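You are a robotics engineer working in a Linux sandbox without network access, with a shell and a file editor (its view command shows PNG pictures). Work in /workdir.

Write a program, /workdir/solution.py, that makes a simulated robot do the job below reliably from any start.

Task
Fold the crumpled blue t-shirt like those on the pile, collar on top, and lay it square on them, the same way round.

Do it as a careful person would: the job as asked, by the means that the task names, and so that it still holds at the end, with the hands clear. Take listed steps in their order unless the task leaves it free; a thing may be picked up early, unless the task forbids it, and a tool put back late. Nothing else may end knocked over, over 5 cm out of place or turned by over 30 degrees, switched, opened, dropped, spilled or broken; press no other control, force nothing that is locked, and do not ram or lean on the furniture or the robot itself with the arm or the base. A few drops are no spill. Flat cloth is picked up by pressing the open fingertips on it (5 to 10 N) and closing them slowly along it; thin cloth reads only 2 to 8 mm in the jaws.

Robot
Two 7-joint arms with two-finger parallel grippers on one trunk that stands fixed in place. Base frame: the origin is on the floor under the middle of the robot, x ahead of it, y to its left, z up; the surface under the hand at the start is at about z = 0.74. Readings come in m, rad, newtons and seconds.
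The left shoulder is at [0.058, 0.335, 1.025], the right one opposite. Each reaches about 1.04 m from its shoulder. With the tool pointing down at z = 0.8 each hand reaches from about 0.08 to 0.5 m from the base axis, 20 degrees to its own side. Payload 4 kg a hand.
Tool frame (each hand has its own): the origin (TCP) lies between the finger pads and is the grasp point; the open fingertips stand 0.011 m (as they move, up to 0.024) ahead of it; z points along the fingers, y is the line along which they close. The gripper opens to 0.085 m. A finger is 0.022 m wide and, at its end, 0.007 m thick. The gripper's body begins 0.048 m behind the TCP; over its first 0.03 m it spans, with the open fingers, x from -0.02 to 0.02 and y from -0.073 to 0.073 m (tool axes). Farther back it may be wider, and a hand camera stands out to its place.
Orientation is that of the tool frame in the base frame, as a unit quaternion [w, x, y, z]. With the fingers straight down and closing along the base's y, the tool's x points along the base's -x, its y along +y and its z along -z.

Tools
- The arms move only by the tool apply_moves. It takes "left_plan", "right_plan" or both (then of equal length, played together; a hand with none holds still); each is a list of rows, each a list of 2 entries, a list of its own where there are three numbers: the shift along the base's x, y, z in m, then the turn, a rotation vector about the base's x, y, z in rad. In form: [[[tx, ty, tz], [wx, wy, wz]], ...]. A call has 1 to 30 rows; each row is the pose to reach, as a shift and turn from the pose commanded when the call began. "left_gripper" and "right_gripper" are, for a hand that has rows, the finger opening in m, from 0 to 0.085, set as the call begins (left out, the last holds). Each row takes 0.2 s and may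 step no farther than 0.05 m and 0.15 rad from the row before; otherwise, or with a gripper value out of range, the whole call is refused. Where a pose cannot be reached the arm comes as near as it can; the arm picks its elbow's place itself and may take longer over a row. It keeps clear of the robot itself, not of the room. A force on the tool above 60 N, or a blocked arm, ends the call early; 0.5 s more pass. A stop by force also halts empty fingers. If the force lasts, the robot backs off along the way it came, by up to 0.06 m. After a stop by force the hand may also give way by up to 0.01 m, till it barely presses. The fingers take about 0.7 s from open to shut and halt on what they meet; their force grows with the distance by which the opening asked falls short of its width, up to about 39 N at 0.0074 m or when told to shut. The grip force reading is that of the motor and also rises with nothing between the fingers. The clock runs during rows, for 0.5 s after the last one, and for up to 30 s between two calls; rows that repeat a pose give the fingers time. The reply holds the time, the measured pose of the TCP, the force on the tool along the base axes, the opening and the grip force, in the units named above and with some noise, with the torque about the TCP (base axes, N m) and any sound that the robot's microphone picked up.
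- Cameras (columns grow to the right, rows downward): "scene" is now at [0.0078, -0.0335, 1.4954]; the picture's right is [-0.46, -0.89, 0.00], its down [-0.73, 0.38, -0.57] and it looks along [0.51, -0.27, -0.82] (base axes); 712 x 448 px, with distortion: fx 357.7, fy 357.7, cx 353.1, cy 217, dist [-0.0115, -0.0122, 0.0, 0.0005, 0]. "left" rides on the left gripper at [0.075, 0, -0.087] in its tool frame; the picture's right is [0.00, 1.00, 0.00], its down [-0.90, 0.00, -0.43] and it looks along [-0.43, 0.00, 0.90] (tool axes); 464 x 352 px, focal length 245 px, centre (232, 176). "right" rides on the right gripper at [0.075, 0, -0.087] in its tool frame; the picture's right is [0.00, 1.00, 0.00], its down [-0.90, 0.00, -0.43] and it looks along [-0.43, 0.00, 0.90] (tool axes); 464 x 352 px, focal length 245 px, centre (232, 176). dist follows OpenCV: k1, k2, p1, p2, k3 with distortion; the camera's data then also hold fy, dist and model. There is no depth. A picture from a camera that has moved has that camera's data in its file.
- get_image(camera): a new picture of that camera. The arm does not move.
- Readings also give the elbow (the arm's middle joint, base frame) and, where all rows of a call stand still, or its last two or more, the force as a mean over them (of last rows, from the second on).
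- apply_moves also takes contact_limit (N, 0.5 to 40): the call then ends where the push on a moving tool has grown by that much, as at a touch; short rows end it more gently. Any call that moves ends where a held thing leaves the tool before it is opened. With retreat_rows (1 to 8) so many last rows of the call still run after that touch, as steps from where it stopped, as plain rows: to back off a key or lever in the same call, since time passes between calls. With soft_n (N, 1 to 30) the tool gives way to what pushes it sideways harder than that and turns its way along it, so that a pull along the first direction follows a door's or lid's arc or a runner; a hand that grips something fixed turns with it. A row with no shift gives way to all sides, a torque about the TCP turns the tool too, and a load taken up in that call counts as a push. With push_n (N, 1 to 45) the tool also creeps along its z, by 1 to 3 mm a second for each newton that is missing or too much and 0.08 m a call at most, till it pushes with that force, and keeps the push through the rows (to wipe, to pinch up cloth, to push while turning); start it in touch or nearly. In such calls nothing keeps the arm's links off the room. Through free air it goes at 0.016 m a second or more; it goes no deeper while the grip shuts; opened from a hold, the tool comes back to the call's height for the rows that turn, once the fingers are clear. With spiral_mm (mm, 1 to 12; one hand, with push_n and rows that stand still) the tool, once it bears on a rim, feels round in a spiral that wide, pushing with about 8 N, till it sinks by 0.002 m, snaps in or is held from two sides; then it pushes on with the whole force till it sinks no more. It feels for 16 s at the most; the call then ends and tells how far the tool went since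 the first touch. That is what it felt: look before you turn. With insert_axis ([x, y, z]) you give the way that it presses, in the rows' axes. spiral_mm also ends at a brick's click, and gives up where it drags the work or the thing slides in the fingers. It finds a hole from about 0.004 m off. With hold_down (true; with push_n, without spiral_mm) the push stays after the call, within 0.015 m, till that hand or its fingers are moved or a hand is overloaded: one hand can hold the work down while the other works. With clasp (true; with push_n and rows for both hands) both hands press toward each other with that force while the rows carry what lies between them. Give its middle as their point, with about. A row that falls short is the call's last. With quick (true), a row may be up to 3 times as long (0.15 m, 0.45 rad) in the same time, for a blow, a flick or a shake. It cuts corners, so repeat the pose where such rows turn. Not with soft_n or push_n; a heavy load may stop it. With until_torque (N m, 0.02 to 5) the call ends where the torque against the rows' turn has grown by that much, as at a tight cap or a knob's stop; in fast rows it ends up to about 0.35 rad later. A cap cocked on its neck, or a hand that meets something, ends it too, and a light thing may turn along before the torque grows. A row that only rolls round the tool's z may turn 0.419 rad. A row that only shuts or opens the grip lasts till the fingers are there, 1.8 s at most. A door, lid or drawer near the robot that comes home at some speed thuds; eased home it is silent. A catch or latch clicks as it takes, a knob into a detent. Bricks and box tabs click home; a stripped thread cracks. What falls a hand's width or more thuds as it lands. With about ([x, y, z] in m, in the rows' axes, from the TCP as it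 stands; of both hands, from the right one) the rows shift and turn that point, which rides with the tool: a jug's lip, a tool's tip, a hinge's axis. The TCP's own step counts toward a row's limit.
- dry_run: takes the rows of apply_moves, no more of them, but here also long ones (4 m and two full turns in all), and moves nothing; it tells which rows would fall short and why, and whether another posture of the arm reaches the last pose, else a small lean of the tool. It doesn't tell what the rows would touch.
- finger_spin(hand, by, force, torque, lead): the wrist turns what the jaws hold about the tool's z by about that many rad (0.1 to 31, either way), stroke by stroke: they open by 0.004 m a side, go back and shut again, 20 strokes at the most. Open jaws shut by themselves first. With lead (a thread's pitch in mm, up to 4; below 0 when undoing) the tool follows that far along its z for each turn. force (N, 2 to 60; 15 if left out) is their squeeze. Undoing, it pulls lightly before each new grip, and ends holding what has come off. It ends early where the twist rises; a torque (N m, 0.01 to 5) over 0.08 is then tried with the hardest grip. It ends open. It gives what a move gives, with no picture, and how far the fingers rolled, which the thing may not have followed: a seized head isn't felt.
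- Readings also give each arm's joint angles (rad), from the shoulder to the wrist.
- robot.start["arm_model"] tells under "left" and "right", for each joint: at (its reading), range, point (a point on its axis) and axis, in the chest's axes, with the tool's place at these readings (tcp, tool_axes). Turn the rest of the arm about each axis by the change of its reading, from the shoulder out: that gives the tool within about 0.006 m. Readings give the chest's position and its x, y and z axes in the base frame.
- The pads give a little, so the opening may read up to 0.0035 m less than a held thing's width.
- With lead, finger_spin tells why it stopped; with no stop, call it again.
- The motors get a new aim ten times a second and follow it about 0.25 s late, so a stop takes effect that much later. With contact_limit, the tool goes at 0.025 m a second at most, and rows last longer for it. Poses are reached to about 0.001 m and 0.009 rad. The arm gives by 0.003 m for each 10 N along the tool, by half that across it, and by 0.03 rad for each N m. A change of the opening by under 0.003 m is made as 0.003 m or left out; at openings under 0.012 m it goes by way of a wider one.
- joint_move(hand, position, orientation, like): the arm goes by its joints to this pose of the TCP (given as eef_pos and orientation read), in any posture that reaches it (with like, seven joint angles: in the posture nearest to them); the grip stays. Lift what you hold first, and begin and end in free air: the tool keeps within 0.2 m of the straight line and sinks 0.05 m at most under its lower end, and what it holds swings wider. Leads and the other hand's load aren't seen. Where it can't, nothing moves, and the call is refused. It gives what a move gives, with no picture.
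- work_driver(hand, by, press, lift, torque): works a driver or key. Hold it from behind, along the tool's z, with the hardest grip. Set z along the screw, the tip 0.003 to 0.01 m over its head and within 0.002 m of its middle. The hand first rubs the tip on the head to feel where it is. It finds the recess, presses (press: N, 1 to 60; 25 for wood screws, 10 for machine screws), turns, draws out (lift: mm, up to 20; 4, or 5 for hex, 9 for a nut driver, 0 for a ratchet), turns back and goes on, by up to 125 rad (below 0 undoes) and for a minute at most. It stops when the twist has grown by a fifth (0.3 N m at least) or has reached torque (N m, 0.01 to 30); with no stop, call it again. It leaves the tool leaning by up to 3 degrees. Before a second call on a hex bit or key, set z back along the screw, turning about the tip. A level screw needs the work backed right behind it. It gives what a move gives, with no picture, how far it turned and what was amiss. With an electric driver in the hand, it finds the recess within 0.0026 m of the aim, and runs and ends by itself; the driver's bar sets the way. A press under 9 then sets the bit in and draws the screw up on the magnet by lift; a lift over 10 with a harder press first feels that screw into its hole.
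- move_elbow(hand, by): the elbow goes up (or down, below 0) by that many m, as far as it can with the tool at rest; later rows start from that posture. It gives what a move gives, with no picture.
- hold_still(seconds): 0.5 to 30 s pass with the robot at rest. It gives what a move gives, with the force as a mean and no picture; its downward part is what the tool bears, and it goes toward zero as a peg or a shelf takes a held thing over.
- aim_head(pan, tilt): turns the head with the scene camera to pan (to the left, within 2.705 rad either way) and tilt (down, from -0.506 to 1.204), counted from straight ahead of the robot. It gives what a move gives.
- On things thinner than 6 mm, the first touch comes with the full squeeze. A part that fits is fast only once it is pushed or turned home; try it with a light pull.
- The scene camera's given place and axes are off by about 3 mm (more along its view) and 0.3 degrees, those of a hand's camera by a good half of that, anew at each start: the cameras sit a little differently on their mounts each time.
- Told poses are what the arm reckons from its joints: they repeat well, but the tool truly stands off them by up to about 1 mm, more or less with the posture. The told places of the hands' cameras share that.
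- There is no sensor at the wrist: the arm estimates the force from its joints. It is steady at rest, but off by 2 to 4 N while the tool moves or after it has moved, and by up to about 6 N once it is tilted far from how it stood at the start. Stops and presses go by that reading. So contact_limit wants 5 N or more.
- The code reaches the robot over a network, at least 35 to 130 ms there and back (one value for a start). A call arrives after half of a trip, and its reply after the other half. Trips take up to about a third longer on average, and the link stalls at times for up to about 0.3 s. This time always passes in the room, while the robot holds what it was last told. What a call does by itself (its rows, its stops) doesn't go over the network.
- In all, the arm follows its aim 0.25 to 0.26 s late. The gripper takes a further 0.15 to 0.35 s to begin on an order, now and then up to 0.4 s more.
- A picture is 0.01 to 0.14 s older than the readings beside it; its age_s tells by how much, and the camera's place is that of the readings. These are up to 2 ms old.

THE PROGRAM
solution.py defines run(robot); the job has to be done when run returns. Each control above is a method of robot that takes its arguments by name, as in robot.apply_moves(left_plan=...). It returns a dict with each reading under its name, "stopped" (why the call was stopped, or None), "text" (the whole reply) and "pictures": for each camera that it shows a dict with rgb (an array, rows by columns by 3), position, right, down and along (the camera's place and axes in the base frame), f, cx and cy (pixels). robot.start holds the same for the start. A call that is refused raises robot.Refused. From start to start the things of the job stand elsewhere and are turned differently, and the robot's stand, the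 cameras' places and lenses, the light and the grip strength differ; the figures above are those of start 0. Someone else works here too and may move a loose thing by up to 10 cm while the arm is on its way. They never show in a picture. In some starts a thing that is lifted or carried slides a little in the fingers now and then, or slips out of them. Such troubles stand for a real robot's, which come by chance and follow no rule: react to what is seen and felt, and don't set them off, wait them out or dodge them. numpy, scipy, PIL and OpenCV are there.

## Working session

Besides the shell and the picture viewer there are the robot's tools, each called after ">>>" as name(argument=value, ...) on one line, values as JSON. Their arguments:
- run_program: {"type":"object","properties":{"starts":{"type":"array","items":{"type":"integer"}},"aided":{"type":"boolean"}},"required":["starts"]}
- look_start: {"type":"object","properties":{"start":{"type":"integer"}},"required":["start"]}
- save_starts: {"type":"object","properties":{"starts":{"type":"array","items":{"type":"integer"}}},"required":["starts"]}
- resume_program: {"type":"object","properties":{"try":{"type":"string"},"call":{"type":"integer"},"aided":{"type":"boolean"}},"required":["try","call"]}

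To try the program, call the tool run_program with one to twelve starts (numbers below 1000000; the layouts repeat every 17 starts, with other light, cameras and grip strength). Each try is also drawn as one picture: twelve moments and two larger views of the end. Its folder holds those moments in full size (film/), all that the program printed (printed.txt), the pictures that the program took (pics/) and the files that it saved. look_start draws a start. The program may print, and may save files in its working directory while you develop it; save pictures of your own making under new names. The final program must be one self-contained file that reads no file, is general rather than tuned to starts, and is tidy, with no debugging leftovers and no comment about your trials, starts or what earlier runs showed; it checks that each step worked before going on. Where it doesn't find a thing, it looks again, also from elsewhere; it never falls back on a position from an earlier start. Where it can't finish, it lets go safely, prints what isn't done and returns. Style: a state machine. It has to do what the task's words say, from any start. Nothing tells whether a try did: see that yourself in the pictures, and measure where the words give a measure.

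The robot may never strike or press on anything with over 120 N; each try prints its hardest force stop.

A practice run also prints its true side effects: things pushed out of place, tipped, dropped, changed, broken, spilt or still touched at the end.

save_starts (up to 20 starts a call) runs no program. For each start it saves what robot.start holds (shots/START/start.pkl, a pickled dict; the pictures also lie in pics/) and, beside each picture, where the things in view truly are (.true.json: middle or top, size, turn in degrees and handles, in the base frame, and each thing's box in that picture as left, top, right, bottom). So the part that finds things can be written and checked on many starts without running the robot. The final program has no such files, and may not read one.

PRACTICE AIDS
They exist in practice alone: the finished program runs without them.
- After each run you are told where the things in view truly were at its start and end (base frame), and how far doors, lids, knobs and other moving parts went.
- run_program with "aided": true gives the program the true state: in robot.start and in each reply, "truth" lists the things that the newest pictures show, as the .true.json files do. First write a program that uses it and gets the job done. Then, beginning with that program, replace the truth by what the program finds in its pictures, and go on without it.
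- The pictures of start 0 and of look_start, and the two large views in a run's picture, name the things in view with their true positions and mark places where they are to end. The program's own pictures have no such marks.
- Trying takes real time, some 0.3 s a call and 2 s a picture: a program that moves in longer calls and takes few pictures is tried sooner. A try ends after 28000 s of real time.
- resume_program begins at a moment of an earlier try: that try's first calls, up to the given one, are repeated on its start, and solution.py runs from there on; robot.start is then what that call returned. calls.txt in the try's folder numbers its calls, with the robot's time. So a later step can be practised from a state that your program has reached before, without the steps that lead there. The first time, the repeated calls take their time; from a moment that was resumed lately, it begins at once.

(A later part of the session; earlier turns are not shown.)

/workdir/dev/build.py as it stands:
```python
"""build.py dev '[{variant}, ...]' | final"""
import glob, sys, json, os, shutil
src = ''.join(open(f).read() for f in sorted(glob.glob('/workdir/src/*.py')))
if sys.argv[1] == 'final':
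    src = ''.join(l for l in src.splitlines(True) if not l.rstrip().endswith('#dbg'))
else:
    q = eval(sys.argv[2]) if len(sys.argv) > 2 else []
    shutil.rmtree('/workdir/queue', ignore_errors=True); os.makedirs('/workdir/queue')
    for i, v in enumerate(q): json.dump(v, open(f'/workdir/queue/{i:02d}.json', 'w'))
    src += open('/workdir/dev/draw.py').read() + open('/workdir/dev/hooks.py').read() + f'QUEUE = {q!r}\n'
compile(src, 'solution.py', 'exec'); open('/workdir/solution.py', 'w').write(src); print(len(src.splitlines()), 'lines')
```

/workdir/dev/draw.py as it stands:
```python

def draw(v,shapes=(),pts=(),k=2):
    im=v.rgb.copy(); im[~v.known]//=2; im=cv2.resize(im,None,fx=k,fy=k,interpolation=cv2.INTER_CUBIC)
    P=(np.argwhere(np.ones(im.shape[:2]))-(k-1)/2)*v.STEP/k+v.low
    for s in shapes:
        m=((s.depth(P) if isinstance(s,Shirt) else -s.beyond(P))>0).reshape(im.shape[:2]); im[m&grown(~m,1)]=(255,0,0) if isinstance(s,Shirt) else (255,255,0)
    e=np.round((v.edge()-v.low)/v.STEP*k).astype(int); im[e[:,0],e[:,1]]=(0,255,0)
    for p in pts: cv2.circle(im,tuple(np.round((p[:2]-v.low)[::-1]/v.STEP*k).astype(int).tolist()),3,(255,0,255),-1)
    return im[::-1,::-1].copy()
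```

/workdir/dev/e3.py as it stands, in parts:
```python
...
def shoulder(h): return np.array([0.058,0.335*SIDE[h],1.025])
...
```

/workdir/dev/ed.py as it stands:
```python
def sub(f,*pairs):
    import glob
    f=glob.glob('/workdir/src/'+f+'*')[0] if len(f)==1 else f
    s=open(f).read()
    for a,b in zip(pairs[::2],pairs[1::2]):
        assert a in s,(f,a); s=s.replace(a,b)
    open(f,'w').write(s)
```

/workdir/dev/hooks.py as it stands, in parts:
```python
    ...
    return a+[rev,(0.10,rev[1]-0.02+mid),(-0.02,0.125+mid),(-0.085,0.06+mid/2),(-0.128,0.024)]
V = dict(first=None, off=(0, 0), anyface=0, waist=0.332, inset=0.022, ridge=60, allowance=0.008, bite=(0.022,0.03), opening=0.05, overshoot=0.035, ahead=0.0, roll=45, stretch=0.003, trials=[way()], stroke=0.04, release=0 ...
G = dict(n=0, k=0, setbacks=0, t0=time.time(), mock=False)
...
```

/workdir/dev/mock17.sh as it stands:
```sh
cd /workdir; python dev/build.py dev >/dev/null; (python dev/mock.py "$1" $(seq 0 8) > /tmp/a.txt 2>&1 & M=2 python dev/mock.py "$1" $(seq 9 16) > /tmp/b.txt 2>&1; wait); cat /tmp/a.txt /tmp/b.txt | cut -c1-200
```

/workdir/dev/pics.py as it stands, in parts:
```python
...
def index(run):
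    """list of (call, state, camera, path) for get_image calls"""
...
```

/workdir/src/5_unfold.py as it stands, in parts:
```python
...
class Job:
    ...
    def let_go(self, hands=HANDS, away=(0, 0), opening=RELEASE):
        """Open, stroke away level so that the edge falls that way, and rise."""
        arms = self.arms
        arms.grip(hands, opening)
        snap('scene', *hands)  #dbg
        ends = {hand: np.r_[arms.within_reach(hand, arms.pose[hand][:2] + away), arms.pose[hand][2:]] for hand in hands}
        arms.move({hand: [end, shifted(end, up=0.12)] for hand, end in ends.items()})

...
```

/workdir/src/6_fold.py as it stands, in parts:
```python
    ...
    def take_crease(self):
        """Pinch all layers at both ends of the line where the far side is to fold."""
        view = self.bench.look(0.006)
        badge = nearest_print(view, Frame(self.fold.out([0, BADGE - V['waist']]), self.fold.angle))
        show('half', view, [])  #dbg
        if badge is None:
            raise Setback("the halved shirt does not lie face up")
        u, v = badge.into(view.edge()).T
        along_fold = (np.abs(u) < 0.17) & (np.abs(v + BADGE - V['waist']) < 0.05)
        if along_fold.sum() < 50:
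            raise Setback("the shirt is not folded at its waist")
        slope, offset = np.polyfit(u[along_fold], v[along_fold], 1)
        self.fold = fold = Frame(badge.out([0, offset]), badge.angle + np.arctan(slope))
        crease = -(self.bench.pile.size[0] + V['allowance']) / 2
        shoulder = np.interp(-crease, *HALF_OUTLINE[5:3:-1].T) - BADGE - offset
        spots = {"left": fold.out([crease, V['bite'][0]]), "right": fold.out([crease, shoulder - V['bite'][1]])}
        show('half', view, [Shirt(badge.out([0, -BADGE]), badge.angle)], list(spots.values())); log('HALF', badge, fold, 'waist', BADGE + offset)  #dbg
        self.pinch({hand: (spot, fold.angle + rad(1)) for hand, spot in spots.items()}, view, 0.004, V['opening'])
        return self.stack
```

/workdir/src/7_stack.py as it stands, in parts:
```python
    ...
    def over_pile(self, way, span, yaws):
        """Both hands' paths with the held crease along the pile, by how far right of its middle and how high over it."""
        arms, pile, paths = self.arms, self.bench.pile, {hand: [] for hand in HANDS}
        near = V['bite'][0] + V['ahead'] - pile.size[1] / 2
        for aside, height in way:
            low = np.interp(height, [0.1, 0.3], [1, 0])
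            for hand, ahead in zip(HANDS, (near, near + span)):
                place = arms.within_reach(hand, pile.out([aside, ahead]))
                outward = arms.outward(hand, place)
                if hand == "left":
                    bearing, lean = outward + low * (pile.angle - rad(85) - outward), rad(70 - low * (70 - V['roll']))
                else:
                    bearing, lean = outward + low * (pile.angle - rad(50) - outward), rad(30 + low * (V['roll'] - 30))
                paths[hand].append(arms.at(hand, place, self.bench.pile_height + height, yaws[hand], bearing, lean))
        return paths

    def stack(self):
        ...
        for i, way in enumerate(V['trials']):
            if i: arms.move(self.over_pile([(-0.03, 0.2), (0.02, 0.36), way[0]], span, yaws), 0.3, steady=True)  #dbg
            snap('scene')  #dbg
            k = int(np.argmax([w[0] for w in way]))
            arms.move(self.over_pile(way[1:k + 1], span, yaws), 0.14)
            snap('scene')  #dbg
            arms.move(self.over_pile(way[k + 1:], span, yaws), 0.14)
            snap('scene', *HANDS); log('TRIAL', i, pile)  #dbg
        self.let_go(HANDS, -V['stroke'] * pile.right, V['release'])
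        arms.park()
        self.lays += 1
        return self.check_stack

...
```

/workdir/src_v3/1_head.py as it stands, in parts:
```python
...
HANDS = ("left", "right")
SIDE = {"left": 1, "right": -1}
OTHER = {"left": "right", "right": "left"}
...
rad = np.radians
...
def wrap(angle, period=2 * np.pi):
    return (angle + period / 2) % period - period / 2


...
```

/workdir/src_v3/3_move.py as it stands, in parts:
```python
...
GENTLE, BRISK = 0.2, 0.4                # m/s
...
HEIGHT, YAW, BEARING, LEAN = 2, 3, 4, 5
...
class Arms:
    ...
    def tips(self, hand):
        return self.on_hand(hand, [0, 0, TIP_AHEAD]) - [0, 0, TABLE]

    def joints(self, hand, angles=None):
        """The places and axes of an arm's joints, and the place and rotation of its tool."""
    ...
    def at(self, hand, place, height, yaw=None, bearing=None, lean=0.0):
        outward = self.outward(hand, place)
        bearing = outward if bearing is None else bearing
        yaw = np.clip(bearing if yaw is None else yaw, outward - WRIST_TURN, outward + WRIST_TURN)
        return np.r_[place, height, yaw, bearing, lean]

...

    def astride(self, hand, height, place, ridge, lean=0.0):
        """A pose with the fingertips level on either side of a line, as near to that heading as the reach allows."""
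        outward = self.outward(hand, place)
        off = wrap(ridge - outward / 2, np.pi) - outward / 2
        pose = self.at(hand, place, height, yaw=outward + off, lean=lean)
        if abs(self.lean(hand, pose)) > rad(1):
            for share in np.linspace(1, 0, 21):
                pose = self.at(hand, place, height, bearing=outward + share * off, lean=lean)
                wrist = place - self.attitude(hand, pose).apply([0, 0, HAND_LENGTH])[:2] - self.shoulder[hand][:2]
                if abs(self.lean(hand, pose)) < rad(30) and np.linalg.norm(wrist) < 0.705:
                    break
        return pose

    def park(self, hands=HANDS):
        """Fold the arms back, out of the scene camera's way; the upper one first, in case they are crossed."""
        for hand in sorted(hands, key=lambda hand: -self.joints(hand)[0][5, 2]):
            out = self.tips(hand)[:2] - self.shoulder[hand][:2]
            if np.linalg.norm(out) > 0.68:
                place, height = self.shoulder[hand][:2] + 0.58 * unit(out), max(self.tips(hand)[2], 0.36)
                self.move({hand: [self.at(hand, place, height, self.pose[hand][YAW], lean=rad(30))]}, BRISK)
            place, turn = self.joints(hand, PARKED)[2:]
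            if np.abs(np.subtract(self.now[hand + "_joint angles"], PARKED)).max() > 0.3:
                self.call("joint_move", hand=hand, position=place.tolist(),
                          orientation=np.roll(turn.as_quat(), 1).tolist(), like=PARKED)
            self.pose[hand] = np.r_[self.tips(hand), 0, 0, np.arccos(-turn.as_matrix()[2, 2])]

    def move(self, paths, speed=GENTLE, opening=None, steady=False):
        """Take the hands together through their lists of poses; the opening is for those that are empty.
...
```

```bash
cd /workdir && cat src/2_see.py
```

```text
# ---------------------------------------------------------------- seeing

BLUE, BLUISH = 0.10, 0.0                # blueness within the cloth, and at its very edge


def project(camera, points):
    """Pixel columns and rows of points; far outside the picture for those that it cannot show."""
    d = np.asarray(points, float) - camera["position"]
    depth = np.maximum(d @ camera["along"], 1e-3)
    x, y = d @ camera["right"] / depth, d @ camera["down"] / depth
    if camera.get("dist") is not None:
        k1, k2, p1, p2, k3 = camera["dist"]
        x, y = np.clip(x, -20, 20), np.clip(y, -20, 20)
        r2 = np.minimum(x * x + y * y, 2.5)
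        gain = 1 + k1 * r2 + k2 * r2 ** 2 + k3 * r2 ** 3
        x, y = (x * gain + 2 * p1 * x * y + p2 * (r2 + 2 * x * x),
                y * gain + 2 * p2 * x * y + p1 * (r2 + 2 * y * y))
    return np.stack([camera["f"] * x + camera["cx"], camera.get("fy", camera["f"]) * y + camera["cy"]], -1)


def blueness(rgb):
    smooth = cv2.GaussianBlur(rgb.astype(np.float32), (0, 0), 0.7)
    red, blue = smooth[..., 0], smooth[..., 2]
    return (blue - red) / (blue + red + 10)


def draw_ball(mask, camera, centre, radius):
    sight = centre - camera["position"]
    if sight @ camera["along"] > max(1.5 * radius, 0.45 * np.linalg.norm(sight)):
        across = unit(np.cross(sight, camera["down"]))
        rim = direction(rad(np.arange(0, 360, 30))).T @ [across, unit(np.cross(sight, across))]
        draw_hull(mask, camera, centre + radius * rim)


def draw_hull(mask, camera, points):
    cv2.fillConvexPoly(mask, cv2.convexHull(np.round(project(camera, points)).astype(np.int32)), 1)


def disc(radius):
    return cv2.getStructuringElement(cv2.MORPH_ELLIPSE, (2 * radius + 1,) * 2)


def grown(mask, radius):
    return cv2.dilate(mask.astype(np.uint8), disc(radius)) > 0


def blobs(mask, least=1):
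    """Connected parts of a mask, the largest first."""
    count, labels, stats, _ = cv2.connectedComponentsWithStats(mask.astype(np.uint8))
    order = sorted(range(1, count), key=lambda i: -stats[i, cv2.CC_STAT_AREA])
    return [labels == i for i in order if stats[i, cv2.CC_STAT_AREA] >= least]


class View:
    """A picture laid out on a plane: where it shows cloth, where print, and where it tells nothing."""

    STEP = 0.0025

    def __init__(self, camera, hidden, low, high, place):
        self.low = np.array(low, float)
        a, b = np.meshgrid(*(np.arange(*span, self.STEP) for span in zip(low, high)), indexing="ij")
        pixels = project(camera, np.stack(np.broadcast_arrays(*place(a, b)), -1)).astype(np.float32)
        self.rgb = cv2.remap(camera["rgb"], pixels, None, cv2.INTER_LINEAR)
        self.known = cv2.remap((~hidden).astype(np.float32), pixels, None, cv2.INTER_LINEAR) > 0.99
        blue = cv2.medianBlur(cv2.remap(blueness(camera["rgb"]), pixels, None, cv2.INTER_LINEAR), 3)
        self.blue = grown((blue > BLUE) & self.known, 2) & (blue > BLUISH) & self.known
        self.cloth = binary_fill_holes(self.blue)

    def keep_largest(self):
        parts = blobs(self.cloth, 200)
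        self.cloth = parts[0] if parts else np.zeros_like(self.cloth)
        return self

    def leave_out(self, frame):
        """Forget all that lies ahead of a frame."""
        beyond = self.polygon(frame.out([[-2, 0], [2, 0], [2, 2], [-2, 2]]))
        self.known[beyond] = self.cloth[beyond] = False

    def points(self, mask):
        return np.argwhere(mask) * self.STEP + self.low

    def area(self, mask):
        return np.count_nonzero(mask) * self.STEP ** 2

    def polygon(self, corners):
        cells = (np.asarray(corners) - self.low)[:, ::-1] / self.STEP
        mask = np.zeros(self.cloth.shape, np.uint8)
        return cv2.fillPoly(mask, [np.round(cells * 8).astype(np.int32)], 1, shift=3) > 0

    def edge(self):
        """Points of the cloth's outline, without those where something hides it."""
        return self.points(self.cloth & grown(~self.cloth, 1) & ~grown(~self.known, 2))

    def differs(self, other):
        changed = (self.cloth != other.cloth) & (self.blue != other.blue) & self.known & other.known
        return self.area(~grown(~changed, 3)) > 0.001

    def printed(self):
        """The bright print within the cloth."""
        plain = self.blue & self.cloth
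        if not plain.any():
            return plain
        return self.cloth & self.known & ~self.blue & (self.rgb[..., 0] > 1.6 * np.median(self.rgb[plain][:, 0]))

    def shows_print(self):
        log('print area', self.area(self.printed()) * 1e4)  #dbg
        return self.area(self.printed()) > 0.0002


def find_table(view):
    """Near, far, right and left edge of the table top: the strongest straight borders round the cloth."""
    light = np.log(cv2.GaussianBlur(view.rgb.astype(np.float32), (0, 0), 1.2) + 10)
    usable = ~grown(view.cloth | ~view.known, 5)
    steps = [np.minimum(np.abs(np.gradient(light, axis=i)).sum(2), 0.12) * usable for i in (0, 1)]
    depth, width = (round(size / view.STEP) for size in TABLE_SIZE)
    across, along = np.cumsum(steps[0], 1), np.cumsum(steps[1], 0)
    across, along = across[:, width:] - across[:, :-width], along[depth:] - along[:-depth]
    score = across[depth:] + across[:-depth] + along[:, width:] + along[:, :-width]
    total = cv2.integral(view.cloth.astype(np.uint8))[:-1, :-1]
    covered = total[depth:, width:] - total[:-depth, width:] - total[depth:, :-width] + total[:-depth, :-width]
    score[covered < 0.9 * covered.max()] = 0
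    near, right = view.low + view.STEP * np.array(np.unravel_index(score.argmax(), score.shape))
    return near, near + TABLE_SIZE[0], right, right + TABLE_SIZE[1]


def fit_box(edge, guess, tolerance=0.004):
    """The rectangle that most of an outline follows."""
    def misfit(p):
        return np.r_[Box(p[:2], p[2], p[3:]).beyond(edge), 0.05 * (p[3:] - guess.size)]

    p = np.r_[guess.origin, guess.angle, guess.size]
    for scale in (3 * tolerance, tolerance):
        p = least_squares(misfit, p, loss="cauchy", f_scale=scale, x_scale=[1, 1, 5, 1, 1]).x
    return Box(p[:2], p[2], p[3:])


def bounding_box(points, angle):
    """The smallest rectangle round points, headed as nearly along the angle as it can be."""
    turn = rad(cv2.minAreaRect(points.astype(np.float32) * 1000)[2])
    frame = Frame([0, 0], angle + wrap(turn - angle, np.pi / 2))
    own = frame.into(points)
    return Box(frame.out((own.min(0) + own.max(0)) / 2), frame.angle, np.ptp(own, axis=0))


def find_prints(view):
    """Frames of the whole prints in view: at the round badge, headed from the lettering to the collar."""
    printed = view.printed()
    found = []
    for part in blobs(printed, 0.003 / view.STEP ** 2):
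        badge = view.points(part)
        spread = np.sqrt(np.linalg.eigvalsh(np.cov(badge.T)))
        letters = view.points(printed & ~part) - badge.mean(0)
        letters = letters[np.linalg.norm(letters, axis=1) < 5 * spread[1]]
        if spread[0] > 0.7 * spread[1] and len(letters) > 0.1 * len(badge):
            across = np.linalg.eigh(np.cov(letters.T))[1][:, 0]
            found.append(Frame(badge.mean(0), heading(-across * np.sign(across @ letters.mean(0)))))
    return found


def outline_distance_map(step=0.002, low=(-0.8, -0.45), cells=800):
    """A function that gives how far points lie inside the flat shirt's outline."""
    inside = np.zeros((cells, cells), np.uint8)
    cv2.fillPoly(inside, [np.round((OUTLINE - low)[:, ::-1] / step).astype(np.int32)], 1)
    depth = step * (cv2.distanceTransform(inside, cv2.DIST_L2, 5) - cv2.distanceTransform(1 - inside, cv2.DIST_L2, 5))
    return lambda points: map_coordinates(depth, np.moveaxis((points - low) / step, -1, 0), order=1, mode="nearest")


depth_in_shirt = outline_distance_map()


class Shirt(Frame):
    """The shirt lying flat, about the middle of its hem; folds are its left, right and lower fold lines."""

    def __init__(self, origin, angle, folds=(-1, 1, -1)):
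        super().__init__(origin, angle)
        self.folds = np.array(folds, float)

    def depth(self, points):
        own = self.into(points)
        left, right, lower = self.folds
        return np.minimum.reduce([depth_in_shirt(own), own[:, 0] - left, right - own[:, 0], own[:, 1] - lower])

    def folded(self, left=-1, right=1, lower=-1):
        return Shirt(self.origin, self.angle, (left, right, lower))

    def fitted(self, edge):
        """The same shirt, shifted, turned and with its folds adjusted to follow most of an outline."""
        def misfit(change):
            p = guess + change
            return np.r_[Shirt(p[:2], p[2], p[3:]).depth(edge), 0.05 * change]

        guess, change = np.r_[self.origin, self.angle, self.folds], np.zeros(6)
        for scale in (0.015, 0.005):
            change = least_squares(misfit, change, loss="cauchy", f_scale=scale, x_scale=0.02).x
        p = guess + change
        return Shirt(p[:2], p[2], p[3:])

    def agreement(self, edge):
        """The length of outline that follows the shirt's."""
        return View.STEP * np.count_nonzero(np.abs(self.depth(edge)) < 0.012)

    def box(self):
        left, right, lower = np.maximum(self.folds, [-1, -1, 0])
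        return Box(self.out([(left + right) / 2, (lower + LENGTH) / 2]), self.angle, (right - left, LENGTH - lower))


def find_shirt(view, angles, folds=(-1, 1, -1)):
    """Lay the shirt's outline on the cloth, headed near one of these angles."""
    coarse, reach = 4, 48
    step, middle = coarse * view.STEP, np.array([0, LENGTH / 2])

    def shrunk(image):
        small = cv2.blur(image.astype(np.float32), (coarse + 1,) * 2)[::coarse, ::coarse]
        return np.pad(small, 2 * reach)

    cloth, signed = shrunk(view.cloth & view.known), shrunk((2.0 * view.cloth - 1) * view.known)
    cells = np.mgrid[-reach:reach + 1, -reach:reach + 1].reshape(2, -1).T * step
    best, most = None, -np.inf
    for angle in angles:
        shirt = Shirt(Frame([0, 0], angle).out(-middle), angle, folds)
        depth = shirt.depth(cells).reshape(2 * reach + 1, -1)
        border = (depth / 0.015 * np.exp(-np.abs(depth) / 0.015)).astype(np.float32)
        score = (cv2.matchTemplate(signed, border, cv2.TM_CCORR)
                 + 0.3 * cv2.matchTemplate(cloth, (depth > 0).astype(np.float32), cv2.TM_CCORR))
        if score.max() > most:
            at = view.low + step * (np.array(np.unravel_index(score.argmax(), score.shape)) - reach)
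            best, most = Shirt(at + shirt.origin, angle, folds), score.max()
    return best.fitted(view.edge())


def find_corner(view, expected, outward):
    """The cloth's outermost point near where a corner should be, or None."""
    points = view.points(view.cloth & view.known)
    points = points[np.linalg.norm(points - expected, axis=1) < 0.1]
    if len(points) < 20:
        return None
    out = points @ unit(outward)
    rim = points[out > out.max() - 0.004]
    return rim[np.argmin(np.linalg.norm(rim - expected, axis=1))]


def off_sleeves(own):
    """Which points of the flat shirt belong to its sides, shoulders and collar."""
    return (own[:, 1] < CUFF[1] - 0.02) | (np.abs(own[:, 0]) < SHOULDER[0] - 0.02)


def inside(view, place, margin):
    """The nearest point to a place that has cloth all round it for this margin."""
    points = view.points(~grown(~view.cloth, round(margin / view.STEP)))
    return points[np.argmin(np.linalg.norm(points - place, axis=1))] if len(points) else place


def find_lowest(pictures, around):
    """The lowest point of hanging cloth that all the pictures (camera, hidden pixels) show, or None."""
    span = np.arange(-0.15, 0.15, 0.005)
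    cells = np.stack(np.meshgrid(around[0] + span, around[1] + span, TABLE + 0.2 + span, indexing="ij"), -1)
    solid = np.ones(cells.shape[:3], bool)
    for camera, hidden in pictures:
        blue = ((blueness(camera["rgb"]) > BLUE) & ~hidden).astype(np.uint8)
        solid[solid] = map_coordinates(blue, project(camera, cells[solid]).T[::-1], order=0) > 0
    parts, _ = label(solid)
    sizes = np.bincount(parts[solid], minlength=1)
    if sizes.max() < 40:
        return None
    body = cells[parts == sizes.argmax()]
    lowest = np.sort(body[:, 2])[3]
    return np.r_[body[body[:, 2] < lowest + 0.04, :2].mean(0), lowest - TABLE]


def nearest_to_lines(starts, ends):
    across = [np.eye(3) - np.outer(unit(b - a), unit(b - a)) for a, b in zip(starts, ends)]
    return np.linalg.solve(sum(across), sum(m @ a for m, a in zip(across, starts)))
```

```bash
cd /workdir && python dev/build.py dev && python dev/mock.py "dict(setbacks=0,film=['stack'],trace=('stack','left'))" 3 | awk 'NR%4==1 || /START|    /' | cut -c1-170
```

```text
1332 lines
77 [0.73 0.14 0.78] [ 0.22  1.2  -0.19  0.65  0.19  1.3   1.21] elbow [0.44 0.25 1.18] wrist [0.73 0.14 1.09] 12
77 [0.65 0.14 0.97] [ 0.22  0.84 -0.22  0.85  0.16  1.47  1.17] elbow [0.37 0.27 1.31] wrist [0.65 0.14 1.28] 11
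77 [0.6  0.14 1.12] [ 0.25  0.5  -0.23  1.    0.2   1.46  1.11] elbow [0.26 0.29 1.39] wrist [0.54 0.15 1.42] 9
77 [0.6  0.14 1.17] [ 0.28  0.41 -0.22  0.99  0.24  1.44  1.09] elbow [0.22 0.29 1.41] wrist [0.5  0.15 1.47] 8
77 [0.6  0.14 1.21] [ 0.3   0.35 -0.21  1.    0.28  1.4   1.07] elbow [0.2  0.29 1.42] wrist [0.47 0.15 1.49] 7
78 [0.6  0.14 1.24] [ 0.33  0.31 -0.21  1.    0.3   1.38  1.01] elbow [0.18 0.29 1.43] wrist [0.44 0.14 1.51] 6
78 [0.59 0.13 1.25] [ 0.35  0.29 -0.21  1.    0.31  1.37  0.96] elbow [0.17 0.29 1.43] wrist [0.43 0.14 1.52] 6
78 [0.59 0.12 1.27] [ 0.37  0.27 -0.2   1.    0.32  1.35  0.88] elbow [0.17 0.29 1.43] wrist [0.42 0.13 1.52] 5
78 [0.58 0.09 1.29] [ 0.44  0.21 -0.2   1.07  0.36  1.23  0.66] elbow [0.14 0.3  1.44] wrist [0.38 0.12 1.53] 4
78 [0.57 0.02 1.32] [ 0.54  0.23 -0.19  1.    0.33  1.21  0.26] elbow [0.14 0.29 1.44] wrist [0.36 0.09 1.54] 5
78 [ 0.56 -0.    1.32] [ 0.57  0.24 -0.19  0.99  0.31  1.19  0.12] elbow [0.15 0.28 1.43] wrist [0.36 0.08 1.54] 5
78 [ 0.56 -0.03  1.32] [ 0.6   0.25 -0.19  1.    0.31  1.14 -0.03] elbow [0.15 0.28 1.43] wrist [0.36 0.07 1.53] 5
78 [ 0.56 -0.11  1.32] [ 0.68  0.3  -0.17  1.01  0.26  0.97 -0.41] elbow [0.16 0.26 1.43] wrist [0.36 0.03 1.51] 5
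78 [ 0.57 -0.2   1.31] [ 0.74  0.34 -0.13  1.16  0.2   0.52 -0.8 ] elbow [0.17 0.24 1.42] wrist [ 0.37 -0.    1.44] 4
78 [ 0.57 -0.23  1.31] [ 0.74  0.38 -0.14  1.19  0.14  0.36 -0.9 ] elbow [0.18 0.23 1.42] wrist [ 0.38 -0.01  1.42] 4
79 [ 0.57 -0.3   1.25] [ 0.82  0.53 -0.11  1.1   0.15  0.35 -0.96] elbow [0.21 0.18 1.39] wrist [ 0.39 -0.08  1.37] 5
79 [ 0.57 -0.35  1.18] [ 0.89  0.66 -0.07  1.11  0.15  0.19 -1.02] elbow [0.23 0.13 1.36] wrist [ 0.4  -0.12  1.3 ] 4
79 [ 0.57 -0.37  1.15] [ 0.99  0.74  0.09  1.33  0.09 -0.37 -1.06] elbow [0.22 0.1  1.34] wrist [ 0.39 -0.12  1.19] 3
79 [ 0.57 -0.39  1.13] [ 1.    0.78  0.09  1.3   0.08 -0.38 -1.06] elbow [0.23 0.08 1.32] wrist [ 0.39 -0.14  1.17] 3
79 [ 0.56 -0.46  1.09] [ 0.99  0.96  0.01  1.07  0.12 -0.37 -1.11] elbow [0.25 0.04 1.26] wrist [ 0.41 -0.19  1.12] 1
81 [ 0.57 -0.47  1.02] [ 0.91  1.08 -0.03  0.96  0.79 -0.36 -1.83] elbow [0.29 0.04 1.22] wrist [ 0.45 -0.19  1.08] 3
81 [ 0.57 -0.42  1.01] [ 1.1   1.02  0.6   0.93  1.59 -0.61 -3.05] elbow [0.23 0.01 1.24] wrist [ 0.48 -0.17  1.16] 29
81 [ 0.58 -0.34  0.94] [ 1.01  1.05  0.69  1.01  1.58 -0.93 -3.05] elbow [0.26 0.02 1.23] wrist [ 0.53 -0.1   1.14] 33
81 [ 0.58 -0.26  0.87] [ 0.9   1.08  0.67  1.1   1.61 -1.06 -2.95] elbow [0.3  0.04 1.22] wrist [ 0.57 -0.04  1.09] 32
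81 [ 0.59 -0.22  0.84] [ 0.86  1.1   0.64  1.18  1.58 -1.08 -2.82] elbow [0.31 0.05 1.21] wrist [ 0.58 -0.    1.06] 32
82 [ 0.59 -0.2   0.82] [ 0.83  1.11  0.63  1.24  1.55 -1.08 -2.74] elbow [0.32 0.05 1.21] wrist [0.58 0.02 1.04] 31
83 [ 0.59 -0.16  0.87] [ 0.81  1.    0.67  1.3   1.62 -1.16 -2.75] elbow [0.31 0.08 1.25] wrist [0.58 0.06 1.09] 31
83 [ 0.59 -0.16  0.91] [ 0.81  0.95  0.69  1.28  1.67 -1.19 -2.81] elbow [0.3  0.08 1.27] wrist [0.58 0.06 1.13] 31
85 [ 0.51 -0.09  1.06] [ 1.36  0.54  1.14  1.57  2.09 -1.   -3.05] elbow [0.12 0.11 1.38] wrist [0.42 0.06 1.31] 34
START 3 time 216 last return_pile stackl stackl returnr
     stack WOUND 0.154 85 ('left', array([ 1.64,  0.78,  1.84,  1.51,  1.99, -1.44, -3.05]))
     stack ARMS<3cm 0.092 85 [2, 1]
     stack HEAD 0.017 85 left
```

```bash
cd /workdir && cat > /tmp/e.py <<'EOF'
import sys; sys.path.insert(0,'dev')
from ed import sub
sub('7','''                outward = arms.outward(hand, place)
                if hand == "left":
                    bearing, lean = outward + low * (pile.angle - rad(85) - outward), rad(70 - low * (70 - V['roll']))
                else:
                    bearing, lean = outward + low * (pile.angle - rad(50) - outward), rad(30 + low * (V['roll'] - 30))
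''','''                bearing = arms.outward(hand, place) - low * rad(V['veer'][hand == "right"])
                lean = rad(V['lean'] - low * (V['lean'] - V['roll']) if hand == "left" else 30)
''','''        self.let_go(HANDS, -V['stroke'] * pile.right, V['release'])
        arms.park()
''','''        self.let_go(HANDS, -V['stroke'] * pile.right, V['release'])
        arms.park()
''')
sub('3','''        """Fold the arms back, out of the scene camera's way; the upper one first, in case they are crossed."""
        for hand in sorted(hands, key=lambda hand: -self.joints(hand)[0][5, 2]):
            out = self.tips(hand)[:2] - self.shoulder[hand][:2]
            if np.linalg.norm(out) > 0.68:
''','''        """Fold the arms back, out of the scene camera's way; a hand under the other arm comes out sideways first."""
        for hand in sorted(hands, key=lambda hand: self.tips(hand)[0]):
            (x, y, height), other = self.tips(hand), self.tips(OTHER[hand])
            out = [x, y] - self.shoulder[hand][:2]
            if other[0] > x + 0.2 and SIDE[hand] * (y - other[1]) < 0.15 and height < 0.3:
                place = np.array([min(x, 0.55), SIDE[hand] * max(SIDE[hand] * y + 0.25, 0.0)])
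                self.move({hand: [self.at(hand, place, height + 0.06, self.pose[hand][YAW], lean=rad(30))]}, BRISK)
            elif np.linalg.norm(out) > 0.68:
''','''    def astride(self, hand, height, place, ridge, lean=0.0):
        """A pose with the fingertips level on either side of a line, as near to that heading as the reach allows."""
        outward = self.outward(hand, place)
        off = wrap(ridge - outward / 2, np.pi) - outward / 2
        pose = self.at(hand, place, height, yaw=outward + off, lean=lean)
        if abs(self.lean(hand, pose)) > rad(1):
            for share in np.linspace(1, 0, 21):
                pose = self.at(hand, place, height, bearing=outward + share * off, lean=lean)
''','''    def astride(self, hand, height, place, ridge, either_way=True):
        """A pose with the fingertips level on either side of a line, as near to that heading as the reach allows."""
        outward = self.outward(hand, place)
        off = wrap(ridge - outward / 2, np.pi) - outward / 2 if either_way else ridge - outward
        pose = self.at(hand, place, height, yaw=outward + off)
        if abs(self.lean(hand, pose)) > rad(1):
            for share in np.linspace(1, 0, 21):
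                pose = self.at(hand, place, height, bearing=outward + share * off)
''')
sub('6','(spot, fold.angle + rad(1))','(spot, fold.angle, False)')
sub('dev/hooks.py',"roll=45,","roll=45, lean=55, veer=(10,25),")
sub('dev/build.py',"    q = eval(","    h=open('/workdir/dev/hooks.py').read(); exec(h[h.index('def way'):h.index('V = dict')])\n    q = eval(")
EOF
python /tmp/e.py && bash dev/mock17.sh "dict(setbacks=0)"
```

```text
START 0 time 206 last return_pile
START 1 time 188 last return_pile take_lr stackl
START 2 time 188 last return_pile take_lr stackl
     survey HEAD 0.034 14 right
     fold_in_half HEAD 0.03 66 right
     stack WALL<5cm 0.008 77 [ 0.53 -0.44  1.17  0.02]
START 3 time 216 last return_pile returnr
START 4 time 211 last return_pile fold_il
START 5 time 219 last return_pile surveyr fold_il
     fetch_pile WALL<5cm 0.007 70 [ 0.46 -1.01  0.76  0.02]
START 6 time 186 last return_pile take_lr
START 7 time 211 last return_pile
START 8 time 212 last return_pile fold_il
START 9 time 215 last return_pile fold_il
START 10 time 213 last return_pile
START 11 time 211 last return_pile fold_il
START 12 time 184 last return_pile
START 13 time 212 last return_pile
START 14 time 210 last return_pile fold_il
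START 15 time 189 last return_pile take_lr
     stack WALL<5cm 0.015 75 [ 0.74 -0.56  1.17  0.02]
START 16 time 207 last return_pile stackl
     lay_by_sleeves BACK 0.011 44 left
```

```bash
cd /workdir && python dev/build.py dev "[dict(limit=3700,setbacks=0,**k) for k in [
dict(trials=[way((0.175,0.27)),way((0.175,0.24))]),
dict(trials=[way((0.175,0.24),zig=0),way((0.175,0.21))]),
dict(trials=[way((0.175,0.24))],ridge=80),
dict(trials=[way((0.175,0.21),zig=0),way((0.175,0.24),zig=0)],opening=0.06),
dict(trials=[way((0.175,0.22))],opening=0.06,ridge=80),
dict(trials=[way((0.175,0.24),mid=0.03),way((0.175,0.24),mid=-0.02)],stretch=0.008),
dict(trials=[way((0.175,0.26),zig=0)],opening=0.04),
dict(trials=[way((0.16,0.20),e=0.03),way((0.175,0.24),e=0.03)],ridge=45),
dict(trials=[way((0.175,0.23),zig=0)],ridge=80,stretch=0.008),
dict(trials=[way((0.175,0.24))],opening=0.04,ridge=45),
dict(trials=[way((0.175,0.20)),way((0.175,0.26))],bite=(0.03,0.04)),
dict(trials=[way((0.175,0.24),zig=0)]),
]]"
```

```text
1333 lines
```

>>> run_program(starts=[17,18,20,21,23,24,26,27,29,30,32,33], aided=true)

```text
start 17: the program ran to its end; ended at 174 s after 99 calls; force stops 0; side effects: none; picture: runs/014_start17/film.png
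truly, at the start (base frame, m): blue work t-shirt middle [0.508, -0.066, 0.782], its own corners (two of the hem, then the upper outer ends) [[0.439, -0.111, 0.741], [0.535, -0.095, 0.799], [0.455, -0.18, 0.741], [0.476, -0.05, 0.741]], the middle of its top edge [0.515, -0.151, 0.742], 14% lying open; folded blue t-shirt middle [0.577, -0.415, 0.769], turned -79.0 degrees; folded blue t-shirt middle [0.581, -0.414, 0.749], turned -82.0 degrees
truly, at the end (base frame, m): blue work t-shirt middle [0.58, 0.052, 0.747], its own corners (two of the hem, then the upper outer ends) [[0.855, -0.111, 0.742], [0.386, -0.14, 0.742], [0.329, 0.085, 0.665], [0.861, -0.034, 0.743]], the middle of its top edge [0.499, 0.0, 0.745], 45% lying open
take_crease: the halved shirt does not lie face up

start 18: the program ran to its end; ended at 207 s after 122 calls; force stops 1, the hardest at 60 N; side effects: none; picture: runs/014_start18/film.png
truly, at the start (base frame, m): blue work t-shirt middle [0.431, -0.024, 0.782], its own corners (two of the hem, then the upper outer ends) [[0.358, -0.064, 0.741], [0.455, -0.055, 0.799], [0.369, -0.134, 0.741], [0.4, -0.006, 0.741]], the middle of its top edge [0.431, -0.11, 0.742], 14% lying open; folded blue t-shirt middle [0.459, -0.383, 0.769], turned -86.0 degrees; folded blue t-shirt middle [0.464, -0.387, 0.749], turned -89.0 degrees
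truly, at the end (base frame, m): blue work t-shirt middle [0.442, -0.535, 0.785], its own corners (two of the hem, then the upper outer ends) [[0.592, -0.524, 0.774], [0.579, -0.432, 0.791], [0.46, -0.333, 0.78], [0.501, -0.536, 0.768]], the middle of its top edge [0.614, -0.543, 0.751], 19% lying open
stack: stopped in row 18 (right hand): the force on the tool passed its limit at 60 N (the readings are from after the stop); the commanded pose is now the measured one

start 20: the program ran to its end; ended at 241 s after 147 calls; force stops 0; side effects: none; picture: runs/014_start20/film.png
truly, at the start (base frame, m): blue work t-shirt middle [0.56, -0.129, 0.782], its own corners (two of the hem, then the upper outer ends) [[0.512, -0.197, 0.741], [0.596, -0.146, 0.799], [0.553, -0.254, 0.741], [0.525, -0.127, 0.741]], the middle of its top edge [0.598, -0.206, 0.742], 14% lying open
truly, at the end (base frame, m): blue work t-shirt middle [0.663, -0.463, 0.791], its own corners (two of the hem, then the upper outer ends) [[0.594, -0.526, 0.795], [0.657, -0.422, 0.781], [0.769, -0.408, 0.78], [0.761, -0.511, 0.785]], the middle of its top edge [0.896, -0.457, 0.781], 33% lying open

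start 21: the program ran to its end; ended at 238 s after 146 calls; force stops 0; side effects: shirt pile was pushed out of place; picture: runs/014_start21/film.png
truly, at the start (base frame, m): blue work t-shirt middle [0.536, -0.217, 0.782], its own corners (two of the hem, then the upper outer ends) [[0.472, -0.269, 0.741], [0.566, -0.243, 0.799], [0.496, -0.335, 0.741], [0.503, -0.205, 0.741]], the middle of its top edge [0.552, -0.301, 0.742], 14% lying open
truly, at the end (base frame, m): blue work t-shirt middle [0.587, -0.611, 0.793], its own corners (two of the hem, then the upper outer ends) [[0.698, -0.551, 0.786], [0.685, -0.61, 0.793], [0.647, -0.557, 0.78], [0.656, -0.648, 0.792]], the middle of its top edge [0.785, -0.568, 0.781], 30% lying open
return_pile: stopped in row 3 (right hand): the held thing left the tool; the commanded pose is now the measured one

start 23: the program ran to its end; ended at 220 s after 132 calls; force stops 1, the hardest at 60 N; side effects: none; picture: runs/014_start23/film.png
truly, at the start (base frame, m): blue work t-shirt middle [0.393, 0.118, 0.782], its own corners (two of the hem, then the upper outer ends) [[0.314, 0.094, 0.741], [0.41, 0.082, 0.799], [0.31, 0.024, 0.741], [0.367, 0.141, 0.741]], the middle of its top edge [0.375, 0.034, 0.742], 14% lying open; folded blue t-shirt middle [0.495, -0.314, 0.769], turned -91.0 degrees; folded blue t-shirt middle [0.5, -0.324, 0.749], turned -93.0 degrees
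truly, at the end (base frame, m): blue work t-shirt middle [0.48, -0.474, 0.778], its own corners (two of the hem, then the upper outer ends) [[0.621, -0.479, 0.797], [0.621, -0.358, 0.781], [0.498, -0.274, 0.793], [0.529, -0.45, 0.797]], the middle of its top edge [0.656, -0.478, 0.764], 21% lying open
stack: stopped in row 14 (right hand): the force on the tool passed its limit at 60 N (the readings are from after the stop); the commanded pose is now the measured one

start 24: the program ran to its end; ended at 164 s after 97 calls; force stops 0; side effects: none; picture: runs/014_start24/film.png
truly, at the start (base frame, m): blue work t-shirt middle [0.561, -0.313, 0.782], its own corners (two of the hem, then the upper outer ends) [[0.494, -0.362, 0.741], [0.589, -0.34, 0.799], [0.514, -0.43, 0.741], [0.528, -0.299, 0.741]], the middle of its top edge [0.572, -0.398, 0.742], 14% lying open; folded blue t-shirt middle [0.606, -0.66, 0.769], turned -91.0 degrees; folded blue t-shirt middle [0.612, -0.67, 0.749], turned -94.0 degrees
truly, at the end (base frame, m): blue work t-shirt middle [0.642, -0.226, 0.781], its own corners (two of the hem, then the upper outer ends) [[0.611, -0.204, 0.778], [0.62, -0.24, 0.848], [0.63, -0.254, 0.755], [0.706, -0.345, 0.742]], the middle of its top edge [0.645, -0.311, 0.756], 14% lying open
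spread: stopped in row 14 (left hand): the held thing left the tool; the commanded pose is now the measured one

start 26: the program ran to its end; ended at 181 s after 99 calls; force stops 0; side effects: shirt pile was pushed out of place; picture: runs/014_start26/film.png
truly, at the start (base frame, m): blue work t-shirt middle [0.372, -0.434, 0.782], its own corners (two of the hem, then the upper outer ends) [[0.307, -0.485, 0.741], [0.401, -0.461, 0.799], [0.33, -0.552, 0.741], [0.339, -0.422, 0.741]], the middle of its top edge [0.387, -0.519, 0.742], 14% lying open
truly, at the end (base frame, m): blue work t-shirt middle [0.573, 0.029, 0.747], its own corners (two of the hem, then the upper outer ends) [[0.801, -0.119, 0.749], [0.333, -0.144, 0.746], [0.311, 0.046, 0.741], [0.817, 0.033, 0.741]], the middle of its top edge [0.574, -0.147, 0.743], 49% lying open
fetch_pile: stopped in row 3 (right hand): the held thing left the tool; the commanded pose is now the measured one

start 27: the program ran to its end; ended at 393 s after 255 calls; force stops 0; side effects: none; picture: runs/014_start27/film.png
truly, at the start (base frame, m): blue work t-shirt middle [0.584, -0.244, 0.782], its own corners (two of the hem, then the upper outer ends) [[0.518, -0.294, 0.741], [0.612, -0.271, 0.799], [0.539, -0.362, 0.741], [0.55, -0.231, 0.741]], the middle of its top edge [0.597, -0.329, 0.742], 14% lying open; folded blue t-shirt middle [0.637, -0.656, 0.769], turned -87.0 degrees; folded blue t-shirt middle [0.642, -0.661, 0.749], turned -90.0 degrees
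truly, at the end (base frame, m): blue work t-shirt middle [0.593, 0.017, 0.738], its own corners (two of the hem, then the upper outer ends) [[0.785, -0.104, 0.742], [0.39, -0.109, 0.722], [0.385, -0.041, 0.596], [0.798, -0.052, 0.753]], the middle of its top edge [0.588, -0.179, 0.742], 47% lying open

start 29: the program ran to its end; ended at 202 s after 125 calls; force stops 0; side effects: none; picture: runs/014_start29/film.png
truly, at the start (base frame, m): blue work t-shirt middle [0.407, -0.006, 0.782], its own corners (two of the hem, then the upper outer ends) [[0.33, -0.035, 0.741], [0.427, -0.04, 0.799], [0.331, -0.106, 0.741], [0.379, 0.016, 0.741]], the middle of its top edge [0.395, -0.091, 0.742], 14% lying open; folded blue t-shirt middle [0.569, -0.401, 0.769], turned -92.0 degrees; folded blue t-shirt middle [0.574, -0.412, 0.749], turned -94.0 degrees
truly, at the end (base frame, m): blue work t-shirt middle [0.539, -0.402, 0.796], its own corners (two of the hem, then the upper outer ends) [[0.681, -0.366, 0.781], [0.62, -0.401, 0.784], [0.599, -0.373, 0.78], [0.606, -0.456, 0.796]], the middle of its top edge [0.733, -0.399, 0.781], 29% lying open

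start 30: the program ran to its end; ended at 23 s after 12 calls; force stops 0; side effects: none; picture: runs/014_start30/film.png
truly, at the start (base frame, m): blue work t-shirt middle [0.551, -0.231, 0.782], its own corners (two of the hem, then the upper outer ends) [[0.478, -0.27, 0.741], [0.575, -0.262, 0.799], [0.488, -0.34, 0.741], [0.52, -0.213, 0.741]], the middle of its top edge [0.55, -0.317, 0.742], 14% lying open; folded blue t-shirt middle [0.663, -0.61, 0.769], turned -95.0 degrees; folded blue t-shirt middle [0.667, -0.625, 0.749], turned -97.0 degrees
truly, at the end (base frame, m): blue work t-shirt middle [0.551, -0.231, 0.782], its own corners (two of the hem, then the upper outer ends) [[0.478, -0.27, 0.741], [0.575, -0.262, 0.799], [0.488, -0.34, 0.741], [0.52, -0.213, 0.741]], the middle of its top edge [0.55, -0.317, 0.742], 14% lying open
survey: no pile in sight

start 32: the program ran to its end; ended at 164 s after 103 calls; force stops 0; side effects: work shirt is still touched; picture: runs/014_start32/film.png
truly, at the start (base frame, m): blue work t-shirt middle [0.596, 0.064, 0.782], its own corners (two of the hem, then the upper outer ends) [[0.54, 0.003, 0.741], [0.629, 0.043, 0.799], [0.574, -0.059, 0.741], [0.561, 0.071, 0.741]], the middle of its top edge [0.624, -0.017, 0.742], 14% lying open; folded blue t-shirt middle [0.627, -0.384, 0.769], turned -92.0 degrees; folded blue t-shirt middle [0.632, -0.394, 0.749], turned -94.0 degrees
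truly, at the end (base frame, m): blue work t-shirt middle [0.51, -0.303, 0.984], its own corners (two of the hem, then the upper outer ends) [[0.381, -0.148, 0.74], [0.437, -0.357, 0.864], [0.497, -0.377, 1.327], [0.673, -0.192, 0.747]], the middle of its top edge [0.474, -0.335, 0.999], 13% lying open
take_waist: the hem does not lie on the table

start 33: the program ran to its end; ended at 253 s after 155 calls; force stops 0; side effects: none; picture: runs/014_start33/film.png
truly, at the start (base frame, m): blue work t-shirt middle [0.336, -0.244, 0.782], its own corners (two of the hem, then the upper outer ends) [[0.266, -0.289, 0.741], [0.363, -0.273, 0.799], [0.283, -0.358, 0.741], [0.304, -0.229, 0.741]], the middle of its top edge [0.342, -0.33, 0.742], 14% lying open; folded blue t-shirt middle [0.475, -0.558, 0.769], turned -100.0 degrees; folded blue t-shirt middle [0.477, -0.567, 0.749], turned -102.0 degrees
truly, at the end (base frame, m): blue work t-shirt middle [0.45, -0.55, 0.792], its own corners (two of the hem, then the upper outer ends) [[0.612, -0.533, 0.781], [0.555, -0.586, 0.781], [0.497, -0.516, 0.78], [0.498, -0.627, 0.792]], the middle of its top edge [0.632, -0.573, 0.781], 28% lying open
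return_pile: stopped in row 3 (right hand): the held thing left the tool; the commanded pose is now the measured one
```

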